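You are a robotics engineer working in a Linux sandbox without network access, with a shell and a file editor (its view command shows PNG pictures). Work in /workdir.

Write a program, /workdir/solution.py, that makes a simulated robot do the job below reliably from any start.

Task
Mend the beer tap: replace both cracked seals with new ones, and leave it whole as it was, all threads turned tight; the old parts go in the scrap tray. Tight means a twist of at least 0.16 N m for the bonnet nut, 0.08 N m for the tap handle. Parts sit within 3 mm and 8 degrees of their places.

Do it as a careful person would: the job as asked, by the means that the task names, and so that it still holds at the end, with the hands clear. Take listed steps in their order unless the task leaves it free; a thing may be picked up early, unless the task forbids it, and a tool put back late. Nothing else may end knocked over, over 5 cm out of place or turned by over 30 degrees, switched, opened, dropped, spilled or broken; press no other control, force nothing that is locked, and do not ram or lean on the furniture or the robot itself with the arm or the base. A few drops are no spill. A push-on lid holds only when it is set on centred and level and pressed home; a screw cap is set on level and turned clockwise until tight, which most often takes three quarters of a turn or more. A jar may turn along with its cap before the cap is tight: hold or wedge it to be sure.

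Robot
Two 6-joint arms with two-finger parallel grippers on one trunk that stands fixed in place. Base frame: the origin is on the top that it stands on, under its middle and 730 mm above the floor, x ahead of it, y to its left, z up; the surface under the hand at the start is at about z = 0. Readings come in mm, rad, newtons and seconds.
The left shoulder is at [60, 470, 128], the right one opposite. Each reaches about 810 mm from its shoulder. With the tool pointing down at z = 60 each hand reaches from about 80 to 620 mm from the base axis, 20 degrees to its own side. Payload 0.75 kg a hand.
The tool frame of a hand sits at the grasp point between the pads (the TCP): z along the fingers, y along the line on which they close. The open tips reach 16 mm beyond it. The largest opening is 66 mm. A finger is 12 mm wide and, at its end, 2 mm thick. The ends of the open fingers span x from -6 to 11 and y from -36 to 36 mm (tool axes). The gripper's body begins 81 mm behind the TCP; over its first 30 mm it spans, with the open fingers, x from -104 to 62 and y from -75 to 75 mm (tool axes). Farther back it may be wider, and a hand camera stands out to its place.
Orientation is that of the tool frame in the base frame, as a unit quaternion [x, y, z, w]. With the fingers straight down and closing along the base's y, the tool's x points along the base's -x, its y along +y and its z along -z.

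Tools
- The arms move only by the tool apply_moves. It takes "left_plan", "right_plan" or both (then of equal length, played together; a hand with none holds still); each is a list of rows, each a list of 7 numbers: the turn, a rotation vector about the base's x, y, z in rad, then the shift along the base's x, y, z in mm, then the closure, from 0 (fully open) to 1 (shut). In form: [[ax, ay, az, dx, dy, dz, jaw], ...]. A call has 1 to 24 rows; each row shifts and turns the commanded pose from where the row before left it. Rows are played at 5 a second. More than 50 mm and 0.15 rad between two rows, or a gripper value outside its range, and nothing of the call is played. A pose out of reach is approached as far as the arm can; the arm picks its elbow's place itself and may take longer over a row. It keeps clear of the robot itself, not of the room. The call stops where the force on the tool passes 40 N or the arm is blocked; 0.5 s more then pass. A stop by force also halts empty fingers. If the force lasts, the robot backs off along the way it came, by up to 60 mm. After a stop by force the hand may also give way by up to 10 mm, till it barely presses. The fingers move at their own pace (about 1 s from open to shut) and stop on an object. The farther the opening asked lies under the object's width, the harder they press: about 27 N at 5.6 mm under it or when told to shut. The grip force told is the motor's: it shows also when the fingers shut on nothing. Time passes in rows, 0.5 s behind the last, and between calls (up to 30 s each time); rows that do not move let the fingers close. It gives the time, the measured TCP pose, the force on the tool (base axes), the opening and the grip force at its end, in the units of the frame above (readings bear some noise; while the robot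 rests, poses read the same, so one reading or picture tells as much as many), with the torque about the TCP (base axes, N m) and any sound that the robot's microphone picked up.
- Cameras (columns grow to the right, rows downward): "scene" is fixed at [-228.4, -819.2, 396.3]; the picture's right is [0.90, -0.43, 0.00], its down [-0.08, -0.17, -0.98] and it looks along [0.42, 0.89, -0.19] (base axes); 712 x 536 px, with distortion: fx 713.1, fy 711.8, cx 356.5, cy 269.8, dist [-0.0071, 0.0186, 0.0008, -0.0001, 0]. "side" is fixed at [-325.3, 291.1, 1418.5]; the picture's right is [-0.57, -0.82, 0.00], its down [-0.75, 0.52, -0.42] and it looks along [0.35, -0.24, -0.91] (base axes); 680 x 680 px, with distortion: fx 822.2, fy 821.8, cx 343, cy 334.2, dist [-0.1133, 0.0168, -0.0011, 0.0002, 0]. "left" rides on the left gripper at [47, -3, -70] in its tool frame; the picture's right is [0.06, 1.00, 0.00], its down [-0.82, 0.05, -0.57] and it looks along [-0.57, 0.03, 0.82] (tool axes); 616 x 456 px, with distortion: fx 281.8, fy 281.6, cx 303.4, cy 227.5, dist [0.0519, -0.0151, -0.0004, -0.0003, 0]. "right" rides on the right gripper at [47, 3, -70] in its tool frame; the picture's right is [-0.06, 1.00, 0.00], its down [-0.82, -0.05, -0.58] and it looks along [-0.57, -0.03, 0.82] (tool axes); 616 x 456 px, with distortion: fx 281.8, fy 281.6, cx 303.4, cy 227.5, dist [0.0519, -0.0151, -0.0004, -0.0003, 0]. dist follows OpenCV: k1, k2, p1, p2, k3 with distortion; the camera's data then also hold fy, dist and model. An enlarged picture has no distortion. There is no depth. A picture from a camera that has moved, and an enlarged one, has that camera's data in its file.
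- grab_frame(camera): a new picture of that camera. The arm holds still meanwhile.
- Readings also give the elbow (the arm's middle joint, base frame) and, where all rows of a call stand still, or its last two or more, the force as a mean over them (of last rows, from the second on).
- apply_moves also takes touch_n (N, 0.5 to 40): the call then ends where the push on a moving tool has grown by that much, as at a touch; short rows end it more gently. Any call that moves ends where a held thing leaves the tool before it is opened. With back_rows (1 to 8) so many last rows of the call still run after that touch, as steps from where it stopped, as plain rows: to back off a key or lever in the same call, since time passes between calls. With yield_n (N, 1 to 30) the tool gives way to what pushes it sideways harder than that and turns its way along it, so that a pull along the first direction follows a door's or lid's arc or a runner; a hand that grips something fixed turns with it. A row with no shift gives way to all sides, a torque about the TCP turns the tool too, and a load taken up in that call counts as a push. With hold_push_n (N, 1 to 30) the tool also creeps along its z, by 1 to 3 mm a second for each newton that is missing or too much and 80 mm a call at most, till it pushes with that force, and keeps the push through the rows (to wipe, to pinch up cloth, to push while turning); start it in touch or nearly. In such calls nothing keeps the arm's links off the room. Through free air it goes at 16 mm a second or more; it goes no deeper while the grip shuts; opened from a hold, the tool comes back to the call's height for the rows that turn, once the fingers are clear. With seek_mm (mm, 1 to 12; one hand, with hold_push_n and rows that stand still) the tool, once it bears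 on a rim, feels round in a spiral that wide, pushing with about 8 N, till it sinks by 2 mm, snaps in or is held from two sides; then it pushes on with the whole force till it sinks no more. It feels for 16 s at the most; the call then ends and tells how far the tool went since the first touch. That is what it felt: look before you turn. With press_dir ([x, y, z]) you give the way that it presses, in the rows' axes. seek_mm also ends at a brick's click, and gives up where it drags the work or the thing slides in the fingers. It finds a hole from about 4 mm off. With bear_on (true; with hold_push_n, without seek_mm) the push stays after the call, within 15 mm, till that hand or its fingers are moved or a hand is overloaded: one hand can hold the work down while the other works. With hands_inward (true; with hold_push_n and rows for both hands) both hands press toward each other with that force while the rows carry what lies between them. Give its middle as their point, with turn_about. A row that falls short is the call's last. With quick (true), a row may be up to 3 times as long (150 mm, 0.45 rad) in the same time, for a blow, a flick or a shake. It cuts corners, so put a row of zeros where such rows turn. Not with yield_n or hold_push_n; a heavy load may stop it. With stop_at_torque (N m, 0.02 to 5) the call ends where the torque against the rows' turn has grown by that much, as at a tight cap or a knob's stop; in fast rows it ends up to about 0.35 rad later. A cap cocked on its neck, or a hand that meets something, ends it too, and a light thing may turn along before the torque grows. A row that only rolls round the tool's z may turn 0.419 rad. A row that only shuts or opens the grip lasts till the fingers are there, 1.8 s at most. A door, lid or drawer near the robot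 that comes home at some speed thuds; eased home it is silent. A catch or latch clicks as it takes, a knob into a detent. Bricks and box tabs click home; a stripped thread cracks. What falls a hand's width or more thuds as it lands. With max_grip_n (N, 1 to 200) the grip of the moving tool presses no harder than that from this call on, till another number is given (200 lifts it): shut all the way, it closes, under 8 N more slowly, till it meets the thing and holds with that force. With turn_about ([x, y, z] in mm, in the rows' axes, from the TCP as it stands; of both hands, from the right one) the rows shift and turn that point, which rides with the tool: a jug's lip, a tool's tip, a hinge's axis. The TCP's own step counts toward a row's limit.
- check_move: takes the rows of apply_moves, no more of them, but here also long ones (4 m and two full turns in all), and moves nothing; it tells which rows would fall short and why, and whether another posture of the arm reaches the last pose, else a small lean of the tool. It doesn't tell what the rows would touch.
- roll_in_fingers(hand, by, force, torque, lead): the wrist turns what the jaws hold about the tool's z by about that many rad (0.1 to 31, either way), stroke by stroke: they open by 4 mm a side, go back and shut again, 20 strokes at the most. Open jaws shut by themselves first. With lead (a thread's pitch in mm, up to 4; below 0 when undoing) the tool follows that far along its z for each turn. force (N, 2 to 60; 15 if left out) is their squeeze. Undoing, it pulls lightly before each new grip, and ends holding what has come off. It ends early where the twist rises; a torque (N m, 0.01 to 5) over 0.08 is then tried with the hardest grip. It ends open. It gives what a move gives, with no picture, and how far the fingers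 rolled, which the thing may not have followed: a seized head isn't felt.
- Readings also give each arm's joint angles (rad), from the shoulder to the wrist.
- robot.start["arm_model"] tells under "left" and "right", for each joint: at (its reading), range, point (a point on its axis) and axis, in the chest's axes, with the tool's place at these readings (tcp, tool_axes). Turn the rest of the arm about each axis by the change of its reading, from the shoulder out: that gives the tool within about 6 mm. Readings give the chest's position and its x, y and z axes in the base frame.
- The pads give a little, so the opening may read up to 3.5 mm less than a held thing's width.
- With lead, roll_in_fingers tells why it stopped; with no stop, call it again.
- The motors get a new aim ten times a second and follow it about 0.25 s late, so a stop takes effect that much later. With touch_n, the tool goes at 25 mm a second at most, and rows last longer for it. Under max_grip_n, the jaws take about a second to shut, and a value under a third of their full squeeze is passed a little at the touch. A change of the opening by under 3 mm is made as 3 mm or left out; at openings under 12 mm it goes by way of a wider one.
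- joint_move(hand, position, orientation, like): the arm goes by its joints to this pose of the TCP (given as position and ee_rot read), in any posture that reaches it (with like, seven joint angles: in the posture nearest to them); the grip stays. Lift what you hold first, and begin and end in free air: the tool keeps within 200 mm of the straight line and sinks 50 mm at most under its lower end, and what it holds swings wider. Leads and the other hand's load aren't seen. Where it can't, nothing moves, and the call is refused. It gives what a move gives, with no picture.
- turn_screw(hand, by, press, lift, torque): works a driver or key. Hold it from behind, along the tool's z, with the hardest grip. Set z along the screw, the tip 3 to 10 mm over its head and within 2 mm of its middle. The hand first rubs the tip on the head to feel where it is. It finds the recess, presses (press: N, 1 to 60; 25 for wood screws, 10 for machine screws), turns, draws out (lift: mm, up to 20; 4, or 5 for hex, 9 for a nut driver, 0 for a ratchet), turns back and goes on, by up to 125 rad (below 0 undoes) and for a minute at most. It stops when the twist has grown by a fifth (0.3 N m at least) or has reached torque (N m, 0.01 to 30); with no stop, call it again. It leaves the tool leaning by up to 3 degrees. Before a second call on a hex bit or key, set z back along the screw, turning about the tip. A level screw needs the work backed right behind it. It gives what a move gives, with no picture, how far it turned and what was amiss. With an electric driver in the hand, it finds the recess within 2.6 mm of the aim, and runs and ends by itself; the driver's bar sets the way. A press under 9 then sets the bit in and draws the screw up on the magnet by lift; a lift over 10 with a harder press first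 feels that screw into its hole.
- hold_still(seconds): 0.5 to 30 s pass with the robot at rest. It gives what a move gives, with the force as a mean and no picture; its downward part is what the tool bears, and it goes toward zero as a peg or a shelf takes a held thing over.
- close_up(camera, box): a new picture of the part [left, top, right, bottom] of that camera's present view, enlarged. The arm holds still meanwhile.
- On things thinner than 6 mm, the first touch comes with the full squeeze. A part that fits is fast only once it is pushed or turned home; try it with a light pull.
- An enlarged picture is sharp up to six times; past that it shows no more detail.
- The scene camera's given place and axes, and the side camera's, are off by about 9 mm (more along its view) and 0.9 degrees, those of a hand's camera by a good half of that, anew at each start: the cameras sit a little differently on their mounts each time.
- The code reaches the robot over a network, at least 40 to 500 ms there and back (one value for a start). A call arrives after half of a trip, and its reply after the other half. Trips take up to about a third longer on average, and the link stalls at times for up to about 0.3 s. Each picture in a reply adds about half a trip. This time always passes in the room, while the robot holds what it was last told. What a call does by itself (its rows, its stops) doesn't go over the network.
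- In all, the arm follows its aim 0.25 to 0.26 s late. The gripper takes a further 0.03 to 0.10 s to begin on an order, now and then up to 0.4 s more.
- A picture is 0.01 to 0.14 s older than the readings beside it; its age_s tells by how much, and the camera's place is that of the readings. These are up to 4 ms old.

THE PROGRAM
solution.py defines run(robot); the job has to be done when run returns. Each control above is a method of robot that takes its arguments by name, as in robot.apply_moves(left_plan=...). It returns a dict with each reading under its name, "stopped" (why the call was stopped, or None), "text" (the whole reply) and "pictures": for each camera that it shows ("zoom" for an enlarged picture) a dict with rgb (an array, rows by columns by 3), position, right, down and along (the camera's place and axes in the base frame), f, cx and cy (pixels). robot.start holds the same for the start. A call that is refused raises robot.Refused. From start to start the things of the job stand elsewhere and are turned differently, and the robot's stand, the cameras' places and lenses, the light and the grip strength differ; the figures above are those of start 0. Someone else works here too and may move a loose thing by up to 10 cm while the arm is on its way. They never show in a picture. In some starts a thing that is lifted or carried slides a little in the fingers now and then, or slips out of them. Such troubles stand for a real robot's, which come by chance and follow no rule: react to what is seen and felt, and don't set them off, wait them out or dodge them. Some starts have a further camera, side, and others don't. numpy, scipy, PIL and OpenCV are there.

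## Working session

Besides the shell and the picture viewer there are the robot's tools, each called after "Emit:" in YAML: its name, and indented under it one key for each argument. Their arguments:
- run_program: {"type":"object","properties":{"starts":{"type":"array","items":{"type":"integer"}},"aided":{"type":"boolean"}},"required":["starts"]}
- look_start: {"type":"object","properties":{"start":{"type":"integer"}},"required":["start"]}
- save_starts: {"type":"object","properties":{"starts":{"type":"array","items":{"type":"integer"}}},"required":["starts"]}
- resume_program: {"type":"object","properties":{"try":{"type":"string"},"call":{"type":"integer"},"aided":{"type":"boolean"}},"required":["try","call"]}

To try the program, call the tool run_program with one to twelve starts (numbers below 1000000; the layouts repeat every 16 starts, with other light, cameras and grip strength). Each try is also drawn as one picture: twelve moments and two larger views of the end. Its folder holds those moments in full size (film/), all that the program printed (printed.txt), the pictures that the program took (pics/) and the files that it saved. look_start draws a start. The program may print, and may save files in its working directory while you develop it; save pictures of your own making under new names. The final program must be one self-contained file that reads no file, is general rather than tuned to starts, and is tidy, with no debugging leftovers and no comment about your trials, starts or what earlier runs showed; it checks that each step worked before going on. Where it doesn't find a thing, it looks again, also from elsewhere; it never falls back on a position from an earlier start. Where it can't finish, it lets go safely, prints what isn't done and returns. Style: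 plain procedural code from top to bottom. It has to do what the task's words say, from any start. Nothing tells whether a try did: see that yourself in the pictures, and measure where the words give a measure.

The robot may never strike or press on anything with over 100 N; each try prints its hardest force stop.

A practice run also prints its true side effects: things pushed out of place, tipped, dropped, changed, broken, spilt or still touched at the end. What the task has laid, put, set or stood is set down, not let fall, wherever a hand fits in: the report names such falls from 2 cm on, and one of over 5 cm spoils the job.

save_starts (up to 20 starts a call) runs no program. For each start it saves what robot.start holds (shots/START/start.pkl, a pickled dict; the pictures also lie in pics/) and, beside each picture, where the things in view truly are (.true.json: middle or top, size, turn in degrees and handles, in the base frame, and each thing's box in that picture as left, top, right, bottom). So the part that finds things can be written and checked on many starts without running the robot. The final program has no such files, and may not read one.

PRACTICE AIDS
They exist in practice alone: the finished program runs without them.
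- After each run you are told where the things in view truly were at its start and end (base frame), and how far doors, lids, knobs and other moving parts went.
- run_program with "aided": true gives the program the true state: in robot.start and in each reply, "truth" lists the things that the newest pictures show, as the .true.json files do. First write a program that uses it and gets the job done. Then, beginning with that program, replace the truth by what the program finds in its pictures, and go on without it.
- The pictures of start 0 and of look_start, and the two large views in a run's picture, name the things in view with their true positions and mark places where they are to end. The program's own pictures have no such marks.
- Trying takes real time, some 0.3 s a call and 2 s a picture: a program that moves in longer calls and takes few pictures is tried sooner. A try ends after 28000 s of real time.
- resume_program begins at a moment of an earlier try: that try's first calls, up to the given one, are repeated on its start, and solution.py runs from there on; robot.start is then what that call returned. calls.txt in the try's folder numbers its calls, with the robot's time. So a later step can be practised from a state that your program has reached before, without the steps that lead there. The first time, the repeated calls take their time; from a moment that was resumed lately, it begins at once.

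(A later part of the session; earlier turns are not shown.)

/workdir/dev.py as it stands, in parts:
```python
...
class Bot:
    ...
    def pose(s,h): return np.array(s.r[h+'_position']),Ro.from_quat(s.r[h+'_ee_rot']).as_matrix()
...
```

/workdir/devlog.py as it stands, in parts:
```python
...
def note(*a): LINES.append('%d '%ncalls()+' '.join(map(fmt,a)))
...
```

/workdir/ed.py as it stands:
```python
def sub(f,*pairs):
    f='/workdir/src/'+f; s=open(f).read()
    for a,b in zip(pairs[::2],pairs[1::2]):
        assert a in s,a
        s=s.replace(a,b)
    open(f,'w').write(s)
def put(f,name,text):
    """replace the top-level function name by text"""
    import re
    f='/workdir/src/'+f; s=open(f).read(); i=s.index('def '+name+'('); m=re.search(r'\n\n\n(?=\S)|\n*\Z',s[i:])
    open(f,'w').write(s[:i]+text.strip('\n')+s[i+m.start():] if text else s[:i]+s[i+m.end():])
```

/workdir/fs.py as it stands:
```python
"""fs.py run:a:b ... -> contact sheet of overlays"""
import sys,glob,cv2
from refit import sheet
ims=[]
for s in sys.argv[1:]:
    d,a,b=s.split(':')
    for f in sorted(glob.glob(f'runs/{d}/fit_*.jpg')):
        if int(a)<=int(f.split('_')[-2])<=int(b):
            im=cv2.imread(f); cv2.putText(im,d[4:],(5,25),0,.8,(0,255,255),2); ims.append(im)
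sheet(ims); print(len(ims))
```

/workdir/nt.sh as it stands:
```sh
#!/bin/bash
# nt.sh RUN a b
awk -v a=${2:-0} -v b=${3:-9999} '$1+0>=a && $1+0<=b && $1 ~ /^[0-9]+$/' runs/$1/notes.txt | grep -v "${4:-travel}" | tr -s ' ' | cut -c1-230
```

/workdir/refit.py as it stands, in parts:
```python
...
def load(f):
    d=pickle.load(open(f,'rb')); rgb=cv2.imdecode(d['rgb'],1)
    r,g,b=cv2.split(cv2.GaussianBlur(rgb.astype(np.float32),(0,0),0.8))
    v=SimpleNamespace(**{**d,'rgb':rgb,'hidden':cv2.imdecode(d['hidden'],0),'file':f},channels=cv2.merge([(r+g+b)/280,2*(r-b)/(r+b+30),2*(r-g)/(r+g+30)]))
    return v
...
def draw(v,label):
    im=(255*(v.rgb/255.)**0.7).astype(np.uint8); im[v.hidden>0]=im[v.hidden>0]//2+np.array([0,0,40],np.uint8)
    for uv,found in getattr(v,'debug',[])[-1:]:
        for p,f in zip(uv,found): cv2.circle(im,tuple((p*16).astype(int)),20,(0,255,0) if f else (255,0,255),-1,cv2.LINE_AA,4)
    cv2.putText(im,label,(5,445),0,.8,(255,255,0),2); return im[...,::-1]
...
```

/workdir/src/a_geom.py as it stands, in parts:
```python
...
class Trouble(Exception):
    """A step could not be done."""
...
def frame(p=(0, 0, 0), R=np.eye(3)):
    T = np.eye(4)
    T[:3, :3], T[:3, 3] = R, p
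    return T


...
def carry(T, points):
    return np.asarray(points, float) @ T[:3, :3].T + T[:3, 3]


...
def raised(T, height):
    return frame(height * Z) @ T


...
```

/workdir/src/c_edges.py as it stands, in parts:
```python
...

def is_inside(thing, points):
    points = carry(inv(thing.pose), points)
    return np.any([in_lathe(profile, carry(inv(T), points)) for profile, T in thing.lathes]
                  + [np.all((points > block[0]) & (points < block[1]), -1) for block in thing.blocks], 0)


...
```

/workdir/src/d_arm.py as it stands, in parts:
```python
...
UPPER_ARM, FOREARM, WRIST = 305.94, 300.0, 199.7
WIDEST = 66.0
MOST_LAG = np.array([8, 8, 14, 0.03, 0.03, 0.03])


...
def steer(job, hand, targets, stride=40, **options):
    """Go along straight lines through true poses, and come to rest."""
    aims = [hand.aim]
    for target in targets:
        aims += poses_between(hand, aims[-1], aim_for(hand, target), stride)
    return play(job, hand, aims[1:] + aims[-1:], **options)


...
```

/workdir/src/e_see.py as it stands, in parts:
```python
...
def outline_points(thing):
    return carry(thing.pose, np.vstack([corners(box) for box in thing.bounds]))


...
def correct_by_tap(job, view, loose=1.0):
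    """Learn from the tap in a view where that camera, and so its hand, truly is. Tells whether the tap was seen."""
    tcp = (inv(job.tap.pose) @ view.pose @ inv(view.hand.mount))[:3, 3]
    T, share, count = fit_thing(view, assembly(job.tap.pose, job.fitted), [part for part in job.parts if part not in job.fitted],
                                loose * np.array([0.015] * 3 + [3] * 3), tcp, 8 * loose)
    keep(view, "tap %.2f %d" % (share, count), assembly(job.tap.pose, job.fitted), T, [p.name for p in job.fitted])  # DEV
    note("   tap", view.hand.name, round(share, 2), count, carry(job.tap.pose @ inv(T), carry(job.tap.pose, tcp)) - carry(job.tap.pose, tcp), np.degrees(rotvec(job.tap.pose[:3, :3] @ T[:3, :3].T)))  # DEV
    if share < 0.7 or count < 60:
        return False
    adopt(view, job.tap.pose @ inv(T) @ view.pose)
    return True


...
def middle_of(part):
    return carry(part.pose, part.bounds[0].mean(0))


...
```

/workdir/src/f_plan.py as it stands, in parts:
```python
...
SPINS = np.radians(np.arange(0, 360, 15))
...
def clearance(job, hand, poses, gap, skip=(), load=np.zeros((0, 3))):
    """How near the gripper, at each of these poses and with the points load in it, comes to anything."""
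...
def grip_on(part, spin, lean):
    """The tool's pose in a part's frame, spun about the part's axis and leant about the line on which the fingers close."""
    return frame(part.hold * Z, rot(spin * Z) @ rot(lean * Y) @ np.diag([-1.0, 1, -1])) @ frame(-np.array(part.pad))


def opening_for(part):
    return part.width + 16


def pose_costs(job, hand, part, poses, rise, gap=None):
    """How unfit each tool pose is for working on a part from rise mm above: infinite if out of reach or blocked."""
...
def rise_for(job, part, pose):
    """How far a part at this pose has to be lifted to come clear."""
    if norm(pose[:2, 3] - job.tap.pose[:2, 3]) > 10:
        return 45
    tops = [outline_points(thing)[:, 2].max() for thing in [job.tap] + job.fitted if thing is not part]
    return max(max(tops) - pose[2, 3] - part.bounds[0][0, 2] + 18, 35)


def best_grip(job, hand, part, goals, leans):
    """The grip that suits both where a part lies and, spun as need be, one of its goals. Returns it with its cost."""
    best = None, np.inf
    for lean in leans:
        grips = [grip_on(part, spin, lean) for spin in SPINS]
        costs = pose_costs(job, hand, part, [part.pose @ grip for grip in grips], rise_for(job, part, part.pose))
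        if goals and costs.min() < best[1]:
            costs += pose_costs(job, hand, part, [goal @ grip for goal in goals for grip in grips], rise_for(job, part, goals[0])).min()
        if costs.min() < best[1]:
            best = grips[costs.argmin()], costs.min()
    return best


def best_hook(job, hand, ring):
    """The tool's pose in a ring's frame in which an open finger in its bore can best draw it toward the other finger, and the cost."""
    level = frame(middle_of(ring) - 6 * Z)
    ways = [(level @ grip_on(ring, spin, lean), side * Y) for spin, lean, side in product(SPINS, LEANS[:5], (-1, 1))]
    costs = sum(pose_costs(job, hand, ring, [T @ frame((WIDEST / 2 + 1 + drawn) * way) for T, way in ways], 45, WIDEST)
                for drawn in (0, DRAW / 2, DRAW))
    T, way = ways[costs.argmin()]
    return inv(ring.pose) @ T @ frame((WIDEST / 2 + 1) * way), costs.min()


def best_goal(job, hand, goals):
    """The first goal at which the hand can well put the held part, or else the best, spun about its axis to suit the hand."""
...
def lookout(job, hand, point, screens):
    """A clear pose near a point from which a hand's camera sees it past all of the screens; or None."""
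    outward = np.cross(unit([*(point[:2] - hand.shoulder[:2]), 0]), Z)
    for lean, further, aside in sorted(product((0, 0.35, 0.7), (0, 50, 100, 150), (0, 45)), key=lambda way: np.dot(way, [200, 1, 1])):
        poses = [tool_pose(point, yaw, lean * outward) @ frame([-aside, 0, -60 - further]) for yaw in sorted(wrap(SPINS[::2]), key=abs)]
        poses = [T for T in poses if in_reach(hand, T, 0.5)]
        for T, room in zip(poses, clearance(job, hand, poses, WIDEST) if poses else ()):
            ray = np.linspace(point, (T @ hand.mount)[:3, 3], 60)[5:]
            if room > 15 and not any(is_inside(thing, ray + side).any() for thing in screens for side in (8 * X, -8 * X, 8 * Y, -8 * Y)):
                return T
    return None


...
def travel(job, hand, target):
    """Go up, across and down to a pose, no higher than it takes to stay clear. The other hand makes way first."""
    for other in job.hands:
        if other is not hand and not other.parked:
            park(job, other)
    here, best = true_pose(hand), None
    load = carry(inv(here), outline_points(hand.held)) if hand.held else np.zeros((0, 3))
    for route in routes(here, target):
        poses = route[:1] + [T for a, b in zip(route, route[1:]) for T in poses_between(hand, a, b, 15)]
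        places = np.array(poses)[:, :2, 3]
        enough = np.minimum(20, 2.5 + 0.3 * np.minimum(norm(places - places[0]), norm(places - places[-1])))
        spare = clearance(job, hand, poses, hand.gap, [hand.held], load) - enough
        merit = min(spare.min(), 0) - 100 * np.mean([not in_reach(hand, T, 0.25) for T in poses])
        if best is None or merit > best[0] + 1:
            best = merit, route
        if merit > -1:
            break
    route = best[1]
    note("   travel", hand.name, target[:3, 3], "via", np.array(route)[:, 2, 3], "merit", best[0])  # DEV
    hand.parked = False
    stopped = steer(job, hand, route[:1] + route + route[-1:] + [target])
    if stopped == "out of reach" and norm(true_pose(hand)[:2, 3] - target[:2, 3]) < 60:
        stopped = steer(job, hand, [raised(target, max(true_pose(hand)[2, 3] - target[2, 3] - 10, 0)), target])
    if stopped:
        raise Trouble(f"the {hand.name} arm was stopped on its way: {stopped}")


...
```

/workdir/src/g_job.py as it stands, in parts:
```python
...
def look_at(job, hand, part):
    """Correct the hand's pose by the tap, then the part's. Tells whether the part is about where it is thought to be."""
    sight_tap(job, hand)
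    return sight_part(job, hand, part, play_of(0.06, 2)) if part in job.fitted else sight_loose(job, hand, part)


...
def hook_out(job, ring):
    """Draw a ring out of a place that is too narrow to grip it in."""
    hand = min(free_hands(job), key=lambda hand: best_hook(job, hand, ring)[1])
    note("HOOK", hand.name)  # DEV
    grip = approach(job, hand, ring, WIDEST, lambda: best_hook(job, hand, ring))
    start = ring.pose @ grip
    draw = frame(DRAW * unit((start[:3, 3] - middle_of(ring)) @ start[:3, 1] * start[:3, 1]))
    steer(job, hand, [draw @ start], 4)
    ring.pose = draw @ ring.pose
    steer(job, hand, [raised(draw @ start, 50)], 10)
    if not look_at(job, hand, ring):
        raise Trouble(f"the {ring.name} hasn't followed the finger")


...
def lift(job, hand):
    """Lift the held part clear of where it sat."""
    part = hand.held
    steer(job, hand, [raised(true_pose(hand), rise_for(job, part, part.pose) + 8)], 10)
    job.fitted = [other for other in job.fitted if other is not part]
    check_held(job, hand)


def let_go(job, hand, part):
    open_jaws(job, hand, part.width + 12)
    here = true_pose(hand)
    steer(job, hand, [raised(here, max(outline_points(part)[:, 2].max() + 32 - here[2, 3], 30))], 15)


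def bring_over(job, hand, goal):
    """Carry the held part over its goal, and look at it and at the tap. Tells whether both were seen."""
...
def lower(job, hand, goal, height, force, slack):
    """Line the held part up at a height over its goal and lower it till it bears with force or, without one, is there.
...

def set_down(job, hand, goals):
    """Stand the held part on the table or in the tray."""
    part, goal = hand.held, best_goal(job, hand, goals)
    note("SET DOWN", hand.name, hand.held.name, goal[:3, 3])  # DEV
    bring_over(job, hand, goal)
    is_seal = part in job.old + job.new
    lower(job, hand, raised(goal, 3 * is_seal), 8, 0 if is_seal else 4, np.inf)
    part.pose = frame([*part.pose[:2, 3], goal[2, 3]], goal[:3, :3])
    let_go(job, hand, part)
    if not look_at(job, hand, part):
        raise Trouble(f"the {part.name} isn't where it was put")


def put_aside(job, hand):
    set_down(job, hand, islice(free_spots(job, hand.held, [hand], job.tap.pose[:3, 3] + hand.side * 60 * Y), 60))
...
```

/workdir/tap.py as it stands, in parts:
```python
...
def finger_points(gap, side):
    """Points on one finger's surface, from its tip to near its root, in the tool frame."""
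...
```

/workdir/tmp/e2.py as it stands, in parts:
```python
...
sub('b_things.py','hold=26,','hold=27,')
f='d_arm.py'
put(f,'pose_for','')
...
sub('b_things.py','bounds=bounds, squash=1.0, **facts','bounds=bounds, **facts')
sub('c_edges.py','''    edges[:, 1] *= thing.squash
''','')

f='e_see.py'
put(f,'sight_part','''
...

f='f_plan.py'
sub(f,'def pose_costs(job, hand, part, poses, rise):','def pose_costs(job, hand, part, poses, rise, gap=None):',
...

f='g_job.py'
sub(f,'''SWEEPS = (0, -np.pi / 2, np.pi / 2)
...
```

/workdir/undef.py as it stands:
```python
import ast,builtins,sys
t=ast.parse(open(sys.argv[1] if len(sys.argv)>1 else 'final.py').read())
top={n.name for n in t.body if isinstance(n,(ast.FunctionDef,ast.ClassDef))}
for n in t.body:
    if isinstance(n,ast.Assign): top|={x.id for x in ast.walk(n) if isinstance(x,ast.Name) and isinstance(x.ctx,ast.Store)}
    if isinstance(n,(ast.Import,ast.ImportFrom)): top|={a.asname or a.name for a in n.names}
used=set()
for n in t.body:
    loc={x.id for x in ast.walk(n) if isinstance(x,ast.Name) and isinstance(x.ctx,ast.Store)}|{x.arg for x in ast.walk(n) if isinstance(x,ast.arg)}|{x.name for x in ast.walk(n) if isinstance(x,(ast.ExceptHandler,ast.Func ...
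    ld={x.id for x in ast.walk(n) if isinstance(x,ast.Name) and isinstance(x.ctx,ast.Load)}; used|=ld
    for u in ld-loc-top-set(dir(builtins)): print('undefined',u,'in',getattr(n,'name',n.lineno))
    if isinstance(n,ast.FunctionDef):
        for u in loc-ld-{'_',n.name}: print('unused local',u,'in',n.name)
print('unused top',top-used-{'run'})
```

View /workdir/tmp/m.png

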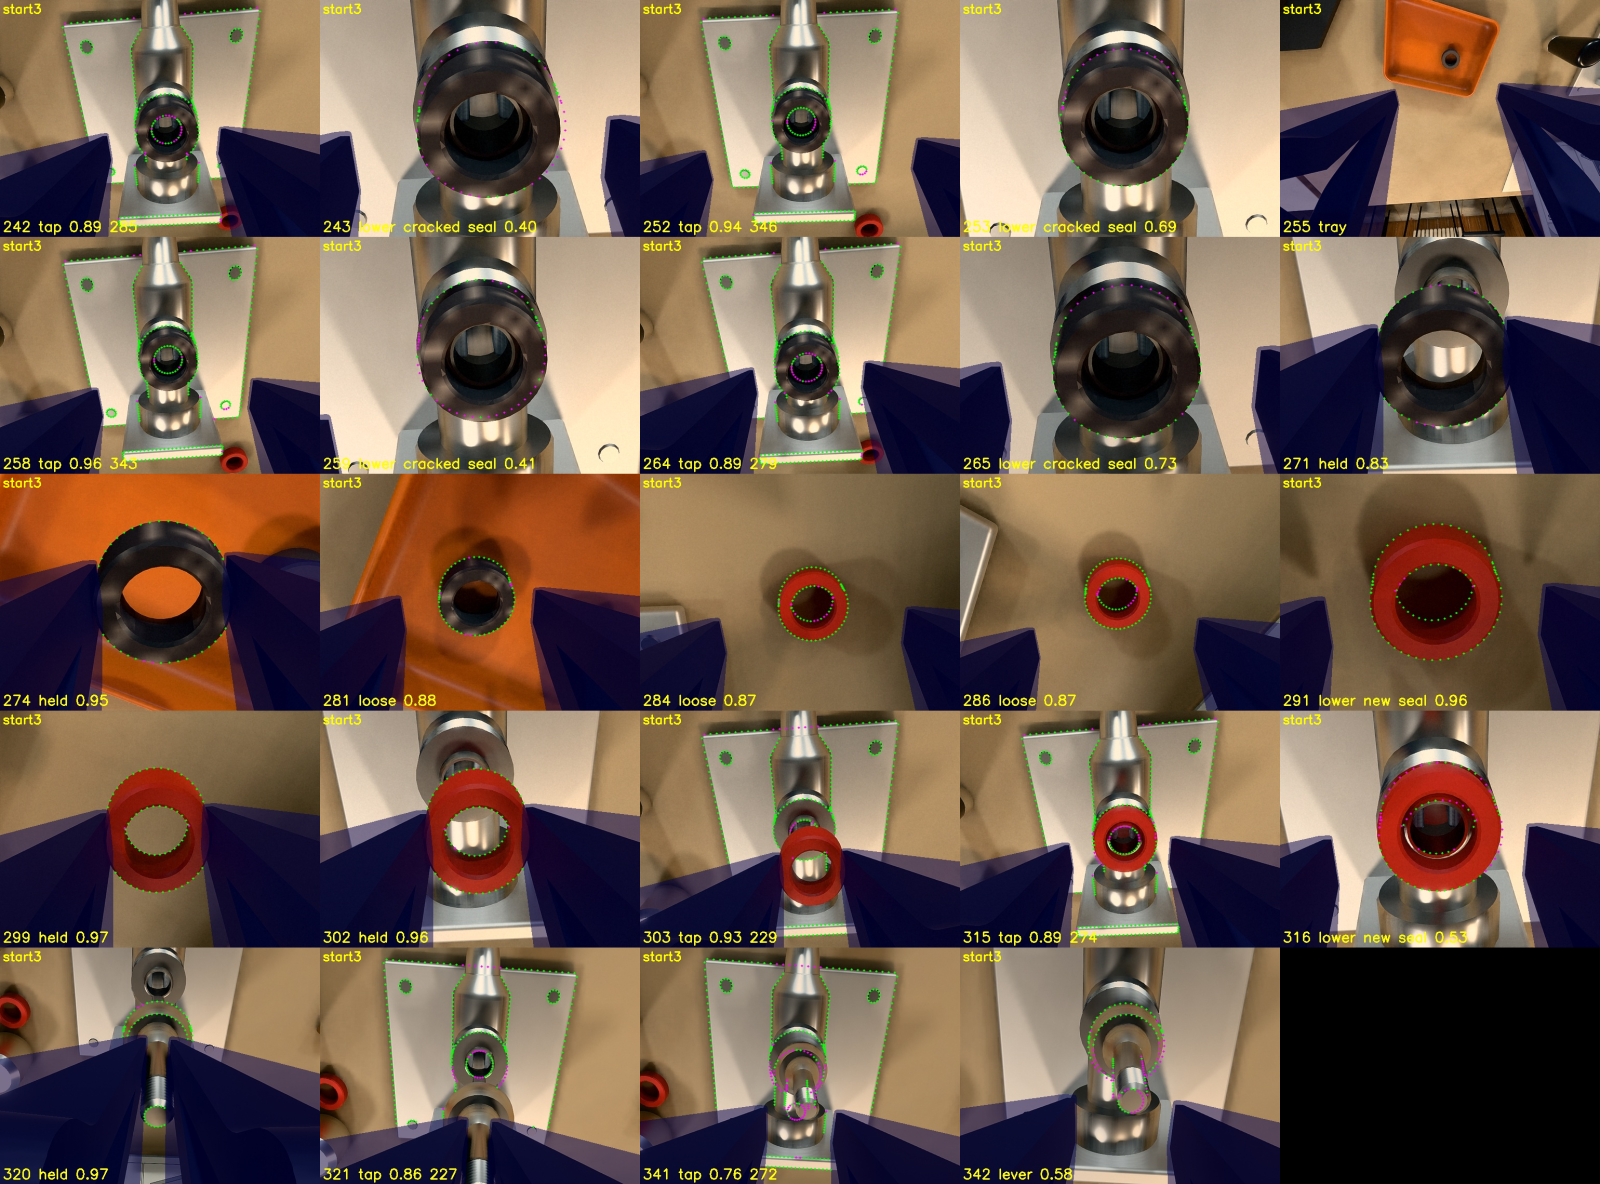

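```bash
cd /workdir; python - <<'E'
import pickle,numpy as np
L=pickle.load(open('runs/051_start3/log.pkl','rb'))
for i in range(305,322):
    n,k,r=L[i]
    h='left' if 'left_plan' in k or k.get('camera')=='left' else 'right'
    print(i,n,h,r.get('t'),r.get(h+'_position'),r.get(h+'_finger_gap'),r.get(h+'_wrist_force'),r.get('sound'),[(t['centre'],t.get('tilt')) for t in r.get('truth',[]) if t['name']=='new seal'])
print(L[316][2]['text'][:1500])
print(np.array(L[316][1]['right_plan']).round(2))
E
```

```text
305 apply_moves right 591.1 [173.9, 13.4, 118.5] 21.1 [1.6, 6.4, 4.9] None [([174.0, 1.0, 107.0], 1), ([81.0, 6.0, 5.0], 0)]
306 apply_moves right 593.8 [174.8, 13.0, 117.0] 21.1 [1.0, 3.4, 4.8] None [([175.0, 0.0, 105.0], 1), ([81.0, 6.0, 5.0], 0)]
307 apply_moves right 596.5 [174.0, 12.4, 115.8] 21.1 [0.5, 3.9, 4.7] None [([174.0, 0.0, 104.0], 2), ([81.0, 6.0, 5.0], 0)]
308 apply_moves right 598.0 [173.7, 12.6, 112.3] 21.1 [0.9, 4.2, 6.1] None [([174.0, 0.0, 100.0], 2), ([81.0, 6.0, 5.0], 0)]
309 apply_moves right 599.5 [173.9, 13.0, 109.3] 21.1 [0.4, 2.6, 5.9] None [([174.0, 0.0, 97.0], 2), ([81.0, 6.0, 5.0], 0)]
310 apply_moves right 600.9 [173.9, 12.8, 107.4] 21.1 [1.4, 4.3, 6.1] None [([173.0, 0.0, 97.0], 3), ([81.0, 6.0, 5.0], 0)]
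311 apply_moves right 602.2 [173.8, 12.8, 107.0] 21.1 [0.0, 1.4, 6.7] None [([173.0, 0.0, 97.0], 4), ([81.0, 6.0, 5.0], 0)]
312 apply_moves right 603.6 [173.7, 12.7, 105.3] 21.1 [0.6, 1.8, 7.8] None [([173.0, 0.0, 96.0], 8), ([81.0, 6.0, 5.0], 0)]
313 apply_moves right 605.1 [172.9, 12.7, 103.7] 37.1 [-0.7, -1.1, 2.7] None [([173.0, 0.0, 95.0], 12), ([81.0, 6.0, 5.0], 0)]
314 apply_moves right 606.8 [172.8, 10.7, 121.4] 37.1 [0.9, 5.4, -3.2] None [([173.0, 0.0, 95.0], 12), ([81.0, 6.0, 5.0], 0)]
315 close_up right None None None None None [([173.0, 0.0, 95.0], 12), ([81.0, 6.0, 5.0], 0)]
316 close_up right None None None None None [([173.0, 0.0, 95.0], 12), ([81.0, 6.0, 5.0], 0)]
317 apply_moves right 612.1 [223.1, -356.2, 197.5] 37.1 [6.0, 5.8, 3.4] None [([225.0, -109.0, 5.0], 180), ([81.0, 6.0, 5.0], 0)]
318 apply_moves left 615.9 [183.8, 8.1, 188.4] 7.4 [-4.5, 16.2, -6.7] None [([225.0, -109.0, 5.0], 180), ([81.0, 6.0, 5.0], 0)]
319 apply_moves left 618.8 [184.0, 6.7, 188.3] 7.4 [2.7, -8.6, 4.8] None [([225.0, -109.0, 5.0], 180), ([81.0, 6.0, 5.0], 0)]
320 close_up left None None None None None [([225.0, -109.0, 5.0], 180), ([81.0, 6.0, 5.0], 0)]
321 close_up left None None None None None [([225.0, -109.0, 5.0], 180), ([81.0, 6.0, 5.0], 0)]
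3.46 times; it has an f, cx and cy of its ownTraceback (most recent call last):
  File "<stdin>", line 8, in <module>
KeyError: 'right_plan'
```

```bash
cd /workdir; cat devlog.py; for s in 0 1 3 6 9 10; do echo start $s; awk '/ERR/{e=$0} /down/{if(e!=""){print e; e=""}}' runs/051_start$s/notes.txt | tr -s ' '; done
```

```text
import numpy as np, cv2, pickle
LINES=[]; IMS=[]; ROBOT=[None]; ON=[False]
def fmt(x):
    if isinstance(x,np.ndarray): return '['+' '.join(('%.1f'%v) for v in x.ravel())+']'
    if isinstance(x,float): return '%.2f'%x
    return str(x)
def ncalls(): return ROBOT[0].base+len(ROBOT[0].log)-1 if ROBOT[0] else 0
def note(*a): LINES.append('%d '%ncalls()+' '.join(map(fmt,a)))
def keep(v,label,thing=None,T=None,extra=None):
    if not ON[0]: return
    pickle.dump(dict(rgb=cv2.imencode('.png',v.rgb)[1],hidden=cv2.imencode('.png',v.hidden)[1],f=v.f,centre=v.centre,pose=v.pose,label=label,name=thing.name,prior=thing.pose,T=T,extra=extra,call=getattr(v,'call',None)),open('view_%04d_%d.pkl'%(ncalls(),len(IMS)),'wb'))
    im=v.rgb.copy(); im[v.hidden>0]=im[v.hidden>0]//2+np.array([0,0,40],np.uint8)
    for uv,found in getattr(v,'debug',[])[-1:]:
        for p,f in zip(uv,found): cv2.circle(im,tuple((p*16).astype(int)),24,(0,255,0) if f else (255,0,255),-1,cv2.LINE_AA,4)
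    cv2.putText(im,'%d %s'%(ncalls(),label),(5,445),0,.9,(255,255,0),2)
    cv2.imwrite('fit_%04d_%d.jpg'%(ncalls(),len(IMS)),im[...,::-1]); IMS.append(label)
def flush(): open('notes.txt','w').write('\n'.join(LINES)+'\n')
def audit(job,hand):
    if not ON[0] or not hand.held: return
    tr=ROBOT[0].log[-1][2].get('truth'); part=hand.held
    if not tr or abs(part.pose[:2,3]-job.tap.pose[:2,3]).max()>10: return
    key={'lever':'tap lever'}.get(part.name,part.name.replace('upper ','').replace('lower ',''))
    import tap
    mid=tap.middle_of(part); C=[np.array(t['centre']) for t in tr if t['name']==key and 'centre' in t]
    if not C: return
    c=min(C,key=lambda c:np.linalg.norm(c-mid)); t0=np.round(job.tap.pose[:3,3]/25)*25
    e=(mid-job.tap.pose[:3,3])-(c-t0)
    note('   ERR',part.name,e,'tool',tap.true_pose(hand)[:3,:3].T@e)
start 0
264 ERR lower new seal [0.3 0.0 -0.2] tool [-0.3 0.0 0.2]
278 ERR lever [0.9 0.7 -1.4] tool [-0.9 0.7 1.4]
319 ERR upper new seal [-1.1 -2.0 -0.6] tool [0.7 -2.1 0.9]
362 ERR upper new seal [0.4 0.1 0.4] tool [-0.3 0.1 -0.4]
398 ERR bonnet nut [1.8 0.0 1.0] tool [0.7 1.6 -0.9]
484 ERR tap handle [1.2 1.0 1.3] tool [1.4 0.7 -1.3]
start 1
269 ERR lower new seal [1.2 -0.2 0.3] tool [-1.1 -0.1 -0.5]
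293 ERR lever [0.6 -0.9 -0.4] tool [-0.7 -0.8 0.4]
start 3
307 ERR lower new seal [0.7 -0.2 -0.3] tool [-0.7 -0.2 0.3]
324 ERR lever [0.3 -0.0 0.5] tool [-0.2 -0.0 -0.5]
413 ERR upper new seal [-0.5 1.1 0.9] tool [-1.0 0.5 -1.0]
484 ERR upper new seal [0.3 1.1 -0.6] tool [-1.1 -0.3 0.5]
558 ERR upper new seal [0.9 2.2 -0.3] tool [-2.2 -0.9 0.2]
632 ERR upper new seal [0.3 1.7 -1.0] tool [-1.7 -0.3 1.0]
start 6
260 ERR lower new seal [1.4 -0.3 -0.9] tool [-1.3 -0.3 0.9]
280 ERR lever [-0.5 -0.6 -0.8] tool [-0.0 -0.7 0.9]
300 ERR lever [-0.3 -1.1 -0.7] tool [-0.6 -0.8 0.9]
353 ERR upper new seal [-0.7 0.9 0.1] tool [-0.9 0.7 -0.2]
393 ERR bonnet nut [1.5 0.5 0.9] tool [1.3 0.7 -1.0]
470 ERR tap handle [2.1 0.3 1.7] tool [1.7 1.3 -1.7]
start 9
283 ERR lower new seal [1.1 -0.1 0.9] tool [-0.8 -0.2 -1.2]
303 ERR lever [-0.1 0.1 -1.4] tool [0.4 0.0 1.4]
start 10
```

```bash
cd /workdir; ./nt.sh 051_start0 300 330 'travel|pinch'; ./nt.sh 051_start6 255 300 'travel|pinch'
```

```text
300 grip 12.36 [11.7 11.6 -0.0 63.3]
300 travel left [230.0 360.0 200.0] via [187.6 200.0] merit 0.00
301 travel right [162.9 -113.6 59.7] via [198.3 74.7] merit -0.99
303 tap right 0.96 161 [-1.5 -2.0 0.0] [0.0 -1.0 0.4]
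304 loose upper new seal 0.79 [159.0 -111.2 6.5] 33 75544345667777002234002200
307 settled 0 [-0.4 1.3 0.4] lag [-2.3 -0.1 -7.8] elbow 1.87 [0.8 -0.8 -0.2]
308 part upper new seal 0.71 [0.2 0.2 -0.1] [0.2 -0.1 -0.0]
310 settled 1 [0.4 0.1 0.1] lag [-2.5 -0.2 -7.9] elbow 1.89 [0.1 -0.2 -0.1]
315 pinch 21.40 20.40 2.70
315 gap 20.40
317 in hand 0.90 5 [1.2 -0.1 18.2] [0.0 -23.4 0.0]
317 travel right [134.6 -48.2 180.3] via [169.9 180.3] merit 0.00
319 ERR upper new seal [-1.1 -2.0 -0.6] tool [0.7 -2.1 0.9]
319 settled 0 [0.2 -0.7 -2.1] lag [-2.4 -0.6 -9.0] elbow 1.20 [-0.8 0.6 0.6]
320 in hand 0.79 5 [1.0 -0.1 18.5] [0.0 -24.8 0.0]
321 tap right 0.64 168 [-0.1 3.1 1.0] [0.9 0.1 -0.8]
321 tap right 0.66 176 [-0.1 3.0 1.0] [1.0 0.1 -0.8]
321 TROUBLE the upper new seal can't be lined up with the tap
323 in hand 0.79 5 [1.1 -0.1 18.4] [-0.1 -24.0 0.0]
323 SET DOWN right upper new seal [140.0 60.0 0.0]
323 travel right [148.5 60.1 61.4] via [214.4 106.4] merit 0.00
325 settled 0 [0.5 1.4 -2.1] lag [-2.1 0.1 -10.1] elbow 0.76 [-0.1 0.4 0.3]
326 in hand 0.98 5 [1.2 -0.0 18.3] [-0.0 -23.7 0.0]
327 settled 0 [-0.2 1.3 -1.3] lag [-2.2 0.7 -10.7] elbow 0.80 [0.0 0.1 0.1]
327 down 8 [0.2 -1.3 9.3] 0.00
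328 down 4 [0.5 -0.9 5.6] 1.60
329 down 0 [0.4 -0.5 1.5] 1.90
330 down -1.50 [0.6 -0.8 -1.2] 0.90
255 ERR lower new seal [-0.1 2.6 0.4] tool [0.1 2.6 -0.4]
255 settled 1 [-0.1 -0.7 0.5] lag [-0.3 1.6 6.9] elbow 1.09 [0.6 -0.6 0.0]
256 in hand 0.90 5 [2.9 0.0 18.9] [-0.2 0.8 0.0]
257 tap right 0.92 232 [0.7 -2.4 -0.8] [0.4 -0.5 0.3]
260 ERR lower new seal [1.4 -0.3 -0.9] tool [-1.3 -0.3 0.9]
260 settled 2 [-0.4 0.3 -1.3] lag [0.1 1.2 -1.4] elbow 1.15 [-0.2 0.3 0.2]
260 down 9 [0.4 -0.3 10.3] 0.00
261 down 5 [-0.4 -0.1 6.1] -0.80
262 down 1 [-0.4 -0.0 2.2] 1.90
263 down -0.50 [-0.6 0.1 0.5] 0.10
266 tap right 0.87 274 [0.1 0.2 -0.2] [0.0 -0.0 0.1]
267 part lower new seal 0.70 [0.0 -0.1 -1.4] [0.1 1.5 -0.0]
267 TRUTH [(w seal,304,284,5,-72,0),( lever,222,357,175,-32,16),(w seal,275,-50,93,4,0),(et nut,361,-169,20,-112,0),(handle,222,-168,35,-159,0)]
267 == 8 put the lever back
267 travel right [230.0 -360.0 200.0] via [125.6 200.0] merit 0.00
268 travel left [274.6 -51.4 182.8] via [202.1 182.8] merit 0.00
270 ERR lever [-0.4 -1.4 -0.3] tool [-0.9 -1.1 0.6]
270 settled 0 [0.4 0.5 2.4] lag [0.8 -0.6 8.1] elbow 0.73 [-0.2 -0.1 -0.0]
271 in hand 0.90 1 [12.1 0.1 38.4] [0.1 16.3 -0.0]
272 tap left 0.84 245 [-0.0 0.0 -0.0] [0.0 -0.0 -0.1]
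280 ERR lever [-0.5 -0.6 -0.8] tool [-0.0 -0.7 0.9]
280 settled 7 [0.5 0.5 1.8] lag [1.2 0.1 9.6] elbow 0.78 [-0.1 0.0 0.0]
280 down 31 [-0.5 -0.6 29.2] 0.00
281 down 27 [-0.7 0.5 23.7] -0.30
282 down 23 [0.2 0.5 20.3] 0.60
283 down 19 [0.2 0.5 20.3] 2.20
284 down 15 [0.6 -0.6 20.2] 6.40
285 down 15 [0.4 0.6 20.1] -0.40
286 down 11 [1.1 -0.5 19.7] 8.30
287 down 11 [1.0 -1.0 19.5] 7.20
288 down 11 [0.0 -2.1 18.3] 6.50
290 down 11 [0.9 -2.5 17.1] 6.10
292 TROUBLE the lever doesn't go down into its place
294 in hand 0.94 1 [9.6 0.1 35.4] [0.1 13.1 -0.0]
294 travel left [274.8 -51.9 179.2] via [199.3 179.2] merit 0.00
296 ERR lever [0.8 -1.0 -1.0] tool [-1.0 0.2 1.3]
296 settled 0 [-0.8 0.2 5.1] lag [0.8 0.2 13.6] elbow 0.64 [-0.5 -0.0 0.1]
297 in hand 0.92 1 [9.6 0.0 34.8] [0.2 12.1 -0.0]
298 tap left 0.80 231 [-0.3 0.1 -0.2] [-0.1 0.2 -0.1]
300 ERR lever [-0.3 -1.1 -0.7] tool [-0.6 -0.8 0.9]
300 settled 1 [0.2 -0.1 -0.2] lag [0.9 -0.2 12.2] elbow 0.64 [-0.2 0.1 -0.0]
300 down 31 [-0.3 -0.0 31.3] 0.00
```

```bash
cd /workdir; ./nt.sh 051_start9 283 383 'settled|pinch|down'| cut -c1-170; ./nt.sh 051_start10 154 177 'settled|pinch|down'| cut -c1-170; python fs.py 051_start9:321:383 051_start10:154:175
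```

```text
283 ERR lower new seal [1.1 -0.1 0.9] tool [-0.8 -0.2 -1.2]
283 settled 2 [-0.1 0.1 -1.1] lag [-0.5 1.3 -2.9] elbow 1.27 [-0.2 0.2 -0.1]
283 down 9 [0.1 -0.1 10.1] 0.00
284 down 5 [-0.1 -0.2 5.1] -1.00
285 down 1 [-0.0 -0.2 3.7] 2.90
286 down -0.50 [0.1 0.0 1.6] 2.80
287 down -2.00 [0.1 0.0 1.2] 2.60
288 down -3.50 [0.4 0.5 -0.2] 5.30
291 tap right 0.87 263 [-0.2 0.5 0.0] [-0.0 -0.0 -0.2]
292 part lower new seal 0.66 [-0.7 0.9 -0.6] [1.7 0.7 -0.0]
292 TRUTH [(w seal,174,-50,93,64,0),( lever,219,353,182,-47,9),(w seal,258,-23,13,24,0),(et nut,110,-234,20,-109,0),(handle,110,-154,35,-161,0)]
292 == 8 put the lever back
292 travel right [230.0 -360.0 200.0] via [118.3 200.0] merit 0.00
293 travel left [175.6 -45.0 184.0] via [209.5 184.0] merit 0.00
295 ERR lever [0.2 0.4 -0.3] tool [0.2 0.4 0.2]
295 settled 0 [-0.1 0.7 -4.9] lag [2.1 0.8 7.1] elbow 0.65 [-0.3 0.1 0.1]
296 in hand 0.84 1 [6.5 0.1 40.3] [-0.0 7.8 0.0]
297 tap left 0.84 257 [-0.1 0.1 -0.4] [-0.1 0.0 0.0]
303 ERR lever [-0.1 0.1 -1.4] tool [0.4 0.0 1.4]
303 settled 5 [0.1 -0.4 0.5] lag [1.7 0.5 10.7] elbow 0.73 [-0.4 -0.0 -0.1]
303 down 31 [-0.1 0.2 30.6] 0.00
304 down 27 [-0.3 0.8 26.6] -0.10
305 down 23 [-0.1 0.3 21.6] 0.50
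306 down 19 [0.1 -0.5 21.6] -1.60
307 down 15 [-0.1 1.1 15.6] -0.60
308 down 11 [0.2 1.3 11.9] -2.80
309 down 7 [-0.2 1.4 7.9] -0.60
310 down 3 [-0.1 0.6 3.5] -2.50
311 down 1.50 [-0.1 0.6 3.0] -2.40
312 down 0.00 [-0.1 0.5 3.1] -0.50
313 down -1.50 [-0.1 0.6 -0.1] -0.40
314 down -3.00 [-0.3 0.6 -1.2] -0.10
315 down -4.50 [-0.2 0.9 -1.8] 2.20
316 down -6.00 [-0.2 0.9 -1.8] 2.30
317 down -7.50 [-0.2 0.6 -1.8] 3.20
320 tap left 0.86 341 [0.2 -0.5 0.3] [0.2 0.0 0.0]
321 part lever 0.85 [0.0 0.1 -0.4] [0.1 0.0 -0.0]
321 TRUTH [(w seal,175,-51,93,68,0),( lever,175,-50,110,-90,0),(w seal,258,-23,13,24,0),(et nut,110,-234,20,-109,0),(handle,110,-154,35,-161,0)]
321 == 9 fit the upper new seal
321 ready? right 13.21
321 TAKE right upper new seal
322 grip 13.51 [0.0 -0.0 0.0 30.0]
322 travel left [230.0 360.0 200.0] via [183.1 200.0] merit 0.00
323 travel right [260.5 -17.4 60.1] via [198.2 105.1] merit 0.00
325 tap right 0.88 96 [-1.3 -0.3 -4.4] [-0.1 -0.4 -0.6]
326 loose upper new seal 0.00 [258.0 -18.8 5.6] 0 0
326 TROUBLE the upper new seal isn't where it was
328 FIND upper new seal
329 travel right [258.0 -18.8 70.7] via [100.7 100.7] merit -0.62
331 STOP right stopped in row 4 (right hand): the force on the tool passed its limit at 62 N (the readings are from after the stop); the commanded pose is now the measure
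331 TROUBLE the right arm was stopped on its way: stopped in row 4 (right hand): the force on the tool passed its limit at 62 N (the readings are from after the stop); th
333 FIND upper new seal
334 travel right [258.0 -18.8 70.7] via [133.2 85.7] merit 0.00
336 tap right 0.79 226 [1.8 -0.9 0.7] [1.3 -0.5 0.2]
337 loose upper new seal 0.96 [255.3 -15.8 6.2] 1 9
337 ready? right 14.82
337 TAKE right upper new seal
338 grip 15.12 [0.0 -0.0 0.0 45.0]
338 travel right [257.3 -13.8 60.1] via [105.1 105.1] merit 0.00
341 tap right 0.81 87 [-1.7 0.6 0.2] [-1.1 0.1 -0.1]
342 loose upper new seal 0.73 [257.2 -15.1 6.8] 1 76000054767500000000000000
346 settled 1 [-0.4 -1.2 -0.5] lag [-1.3 0.4 -10.8] elbow 1.17 [0.0 -0.0 0.1]
347 part upper new seal 0.00 [0.0 0.0 0.0] [0.0 0.0 0.0]
352 settled 4 [-0.2 0.1 -0.0] lag [-1.3 0.8 -11.2] elbow 1.19 [-0.1 0.0 0.0]
357 pinch 21.40 21.60 1.57
357 gap 21.60
359 in hand 0.00 25 [2.2 -0.0 18.2] [0.0 0.3 -0.0]
362 TROUBLE the upper new seal isn't in the fingers
364 FIND upper new seal
365 travel right [251.9 -15.5 70.7] via [100.7 100.7] merit 0.00
367 STOP right stopped in row 3 (right hand): the force on the tool passed its limit at 51 N (the readings are from after the stop); the commanded pose is now the measure
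367 TROUBLE the right arm was stopped on its way: stopped in row 3 (right hand): the force on the tool passed its limit at 51 N (the readings are from after the stop); th
369 FIND upper new seal
370 travel right [251.9 -15.5 70.7] via [123.9 85.7] merit 0.00
372 tap right 0.82 230 [2.4 -0.6 2.2] [0.9 -0.8 -0.1]
373 loose upper new seal 1.00 [250.6 -19.6 6.8] 1 9
373 ready? right 15.43
373 TAKE right upper new seal
374 grip 15.73 [-4.0 6.9 0.0 30.0]
374 travel right [254.9 -17.1 59.6] via [104.6 104.6] merit 0.00
377 tap right 0.79 112 [-2.3 1.2 2.0] [-0.8 1.0 0.3]
378 loose upper new seal 0.00 [250.6 -19.6 5.6] 0 0
378 TROUBLE the upper new seal isn't where it was
380 FIND upper new seal
381 travel right [250.6 -19.6 70.7] via [102.1 100.7] merit 0.00
383 STOP right stopped in row 5 (right hand): the force on the tool passed its limit at 53 N (the readings are from after the stop); the commanded pose is now the measure
383 TROUBLE the right arm was stopped on its way: stopped in row 5 (right hand): the force on the tool passed its limit at 53 N (the readings are from after the stop); th
383 Traceback (most recent call last):
154 loose bonnet nut 0.89 [360.5 199.4 2.8] 0 8
154 TRUTH [(w seal,354,111,11,109,36),( lever,275,50,109,-93,0),(w seal,145,49,5,-161,0),(et nut,358,199,20,18,0),(handle,186,134,35,-25,0)]
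154 == 3 scrap the upper cracked seal
154 travel left [230.0 360.0 200.0] via [70.2 200.0] merit 0.00
155 travel right [280.0 -160.0 150.0] via [197.3 150.0] merit 0.00
157 tray [5.0 -2.5 0.0]
157 ready? right 12.29
157 TAKE right upper cracked seal
158 grip 12.59 [16.0 -0.0 0.0 -90.2]
158 travel right [279.0 43.7 162.1] via [147.2 162.1] merit 0.00
160 tap right 0.77 267 [3.6 -3.9 2.9] [-0.3 0.1 -1.7]
161 part upper cracked seal 0.72 [-0.1 0.7 -0.5] [0.5 -1.7 0.0]
165 settled 1 [-1.1 0.4 2.2] lag [-1.5 1.0 1.5] elbow 0.90 [0.5 -0.6 -0.1]
166 tap right 0.73 237 [0.5 -0.2 -0.2] [-0.1 -0.0 -0.5]
167 part upper cracked seal 0.74 [-0.2 0.0 -0.2] [-0.0 0.0 -0.0]
171 settled 3 [0.0 0.6 1.1] lag [-2.1 1.6 5.6] elbow 0.94 [0.4 -0.1 -0.0]
173 gap 24.60
175 in hand 0.82 1 [3.1 -0.1 15.0] [0.1 -16.4 0.0]
175 TROUBLE there is no way to bring the upper cracked seal to its place
177 in hand 0.90 1 [3.1 -0.1 15.1] [0.3 -16.1 0.0]
177 TROUBLE there is no way to bring the upper cracked seal to its place
20
```

View /workdir/tmp/m.png

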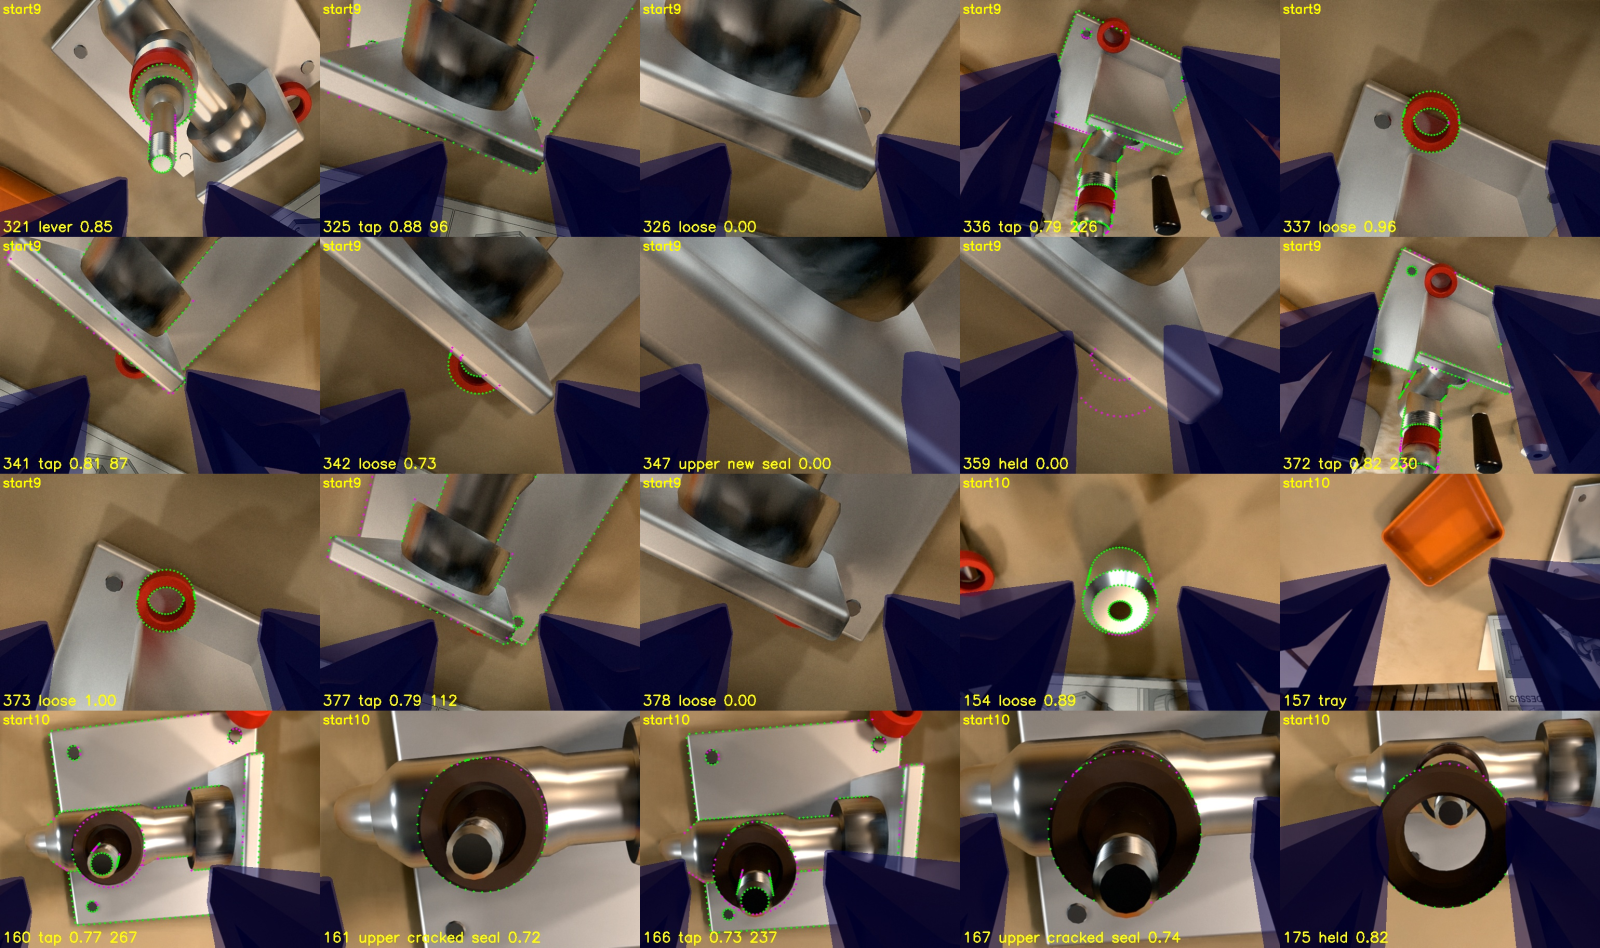

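```bash
cd /workdir; cp -r src src_ctx5; cat ed.py; cat > tmp/e3.py <<'E'
from ed import sub,put
sub('c_edges.py','def is_inside(thing, points):','def is_inside(thing, points):')
sub('d_arm.py','WIDEST = 66.0\n','WIDEST = 66.0\nSLACK = 12  # how far friction lets a hand hang under the height it is sent to\n')
put('f_plan.py','best_grip','''def is_screened(things, eye, point):
    ray = np.linspace(point, eye, 60)[5:] + 8 * np.array([X, -X, Y, -Y])[:, None]
    return any(is_inside(thing, ray).any() for thing in things)


def best_grip(job, hand, part, goals, leans):
    """The grip that keeps a part in sight and suits both where it lies and, spun as need be, one of its goals. Returns it with its cost."""
    best, screens = (None, np.inf), [thing for thing in [job.tap] + job.parts if thing is not part and part not in job.fitted]
    for lean in leans:
        grips = [grip_on(part, spin, lean) for spin in SPINS]
        costs = pose_costs(job, hand, part, [part.pose @ grip for grip in grips], rise_for(job, part, part.pose))
        for i in np.flatnonzero(costs < best[1]):
            costs[i] += 25 * is_screened(screens, (raised(part.pose @ grips[i], 35) @ hand.mount)[:3, 3], middle_of(part) + 5 * Z)
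        if goals and costs.min() < best[1]:
            costs += pose_costs(job, hand, part, [goal @ grip for goal in goals for grip in grips], rise_for(job, part, goals[0])).min()
        if costs.min() < best[1]:
            best = grips[costs.argmin()], costs.min()
    return best
''')
sub('f_plan.py','''            ray = np.linspace(point, (T @ hand.mount)[:3, 3], 60)[5:]
            if room > 15 and not any(is_inside(thing, ray + side).any() for thing in screens for side in (8 * X, -8 * X, 8 * Y, -8 * Y)):
''','''            if room > 15 and not is_screened(screens, (T @ hand.mount)[:3, 3], point):
''',
'level = frame(middle_of(ring) - 6 * Z)','level = frame(middle_of(ring) - 3.5 * Z)',
'spare = clearance(job, hand, poses, hand.gap, [hand.held], load) - enough','spare = clearance(job, hand, [raised(T, -SLACK) for T in poses], hand.gap, [hand.held], load) - enough')
sub('g_job.py','''    steer(job, hand, [draw @ start], 4)
    ring.pose = draw @ ring.pose
    steer(job, hand, [raised(draw @ start, 50)], 10)
''','''    eased = frame(0.9 * draw[:3, 3]) @ start
    steer(job, hand, [draw @ start, draw @ start, eased, eased], 4)
    ring.pose = draw @ ring.pose
    steer(job, hand, [raised(eased, 50)], 10)
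''',
'rise_for(job, part, part.pose) + 8)], 10)','rise_for(job, part, part.pose) + SLACK)], 10)',
'max(outline_points(part)[:, 2].max() + 32 - here[2, 3], 30))], 15)','max(outline_points(part)[:, 2].max() + 30 - here[2, 3], 25) + SLACK)], 15)')
put('g_job.py','set_down','''def set_down(job, hand, goals):
    """Stand the held part on the table or in the tray. A seal, or a part gripped very low, is let go just above it."""
    part = hand.held
    tips = carry(hand.grip, np.vstack([finger_points(opening_for(part), side) for side in (-1, 1)]))
    drop = max(4 - tips[:, 2].min(), 3 * (part in job.old + job.new))
    goal = best_goal(job, hand, (raised(goal, drop) for goal in goals))
    note("SET DOWN", hand.name, hand.held.name, goal[:3, 3], drop)  # DEV
    bring_over(job, hand, goal)
    lower(job, hand, goal, 8, 0 if drop else 4, np.inf)
    part.pose = frame([*part.pose[:2, 3], goal[2, 3] - drop], goal[:3, :3])
    let_go(job, hand, part)
    if not look_at(job, hand, part):
        raise Trouble(f"the {part.name} isn't where it was put")
''')
sub('e_see.py','if share < 0.7 or count < 60:','if share < (0.6 if count > 130 else 0.7) or count < 60:')
E
python tmp/e3.py 2>&1 | tail -3 || true; PYTHONPATH=. python tmp/e3.py; python build.py; python undef.py
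```

```text
def sub(f,*pairs):
    f='/workdir/src/'+f; s=open(f).read()
    for a,b in zip(pairs[::2],pairs[1::2]):
        assert a in s,a
        s=s.replace(a,b)
    open(f,'w').write(s)
def put(f,name,text):
    """replace the top-level function name by text"""
    import re
    f='/workdir/src/'+f; s=open(f).read(); i=s.index('def '+name+'('); m=re.search(r'\n\n\n(?=\S)|\n*\Z',s[i:])
    open(f,'w').write(s[:i]+text.strip('\n')+s[i+m.start():] if text else s[:i]+s[i+m.end():])
unused top set()Traceback (most recent call last):
  File "/workdir/tmp/e3.py", line 23, in <module>
    sub('f_plan.py','''            ray = np.linspace(point, (T @ hand.mount)[:3, 3], 60)[5:]
    ~~~^^^^^^^^^^^^^^^^^^^^^^^^^^^^^^^^^^^^^^^^^^^^^^^^^^^^^^^^^^^^^^^^^^^^^^^^^^^^^^^^^^^^^
                if room > 15 and not any(is_inside(thing, ray + side).any() for thing in screens for side in (8 * X, -8 * X, 8 * Y, -8 * Y)):
                ^^^^^^^^^^^^^^^^^^^^^^^^^^^^^^^^^^^^^^^^^^^^^^^^^^^^^^^^^^^^^^^^^^^^^^^^^^^^^^^^^^^^^^^^^^^^^^^^^^^^^^^^^^^^^^^^^^^^^^^^^^^^^
    ...<2 lines>...
    'level = frame(middle_of(ring) - 6 * Z)','level = frame(middle_of(ring) - 3.5 * Z)',
    ^^^^^^^^^^^^^^^^^^^^^^^^^^^^^^^^^^^^^^^^^^^^^^^^^^^^^^^^^^^^^^^^^^^^^^^^^^^^^^^^^^^^
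    'spare = clearance(job, hand, poses, hand.gap, [hand.held], load) - enough','spare = clearance(job, hand, [raised(T, -SLACK) for T in poses], hand.gap, [hand.held], load) - enough')
    ^^^^^^^^^^^^^^^^^^^^^^^^^^^^^^^^^^^^^^^^^^^^^^^^^^^^^^^^^^^^^^^^^^^^^^^^^^^^^^^^^^^^^^^^^^^^^^^^^^^^^^^^^^^^^^^^^^^^^^^^^^^^^^^^^^^^^^^^^^^^^^^^^^^^^^^^^^^^^^^^^^^^^^^^^^^^^^^^^^^^^
  File "/workdir/ed.py", line 4, in sub
    assert a in s,a
           ^^^^^^
AssertionError:             ray = np.linspace(point, (T @ hand.mount)[:3, 3], 60)[5:]
            if room > 15 and not any(is_inside(thing, ray + side).any() for thing in screens for side in (8 * X, -8 * X, 8 * Y, -8 * Y)):
```

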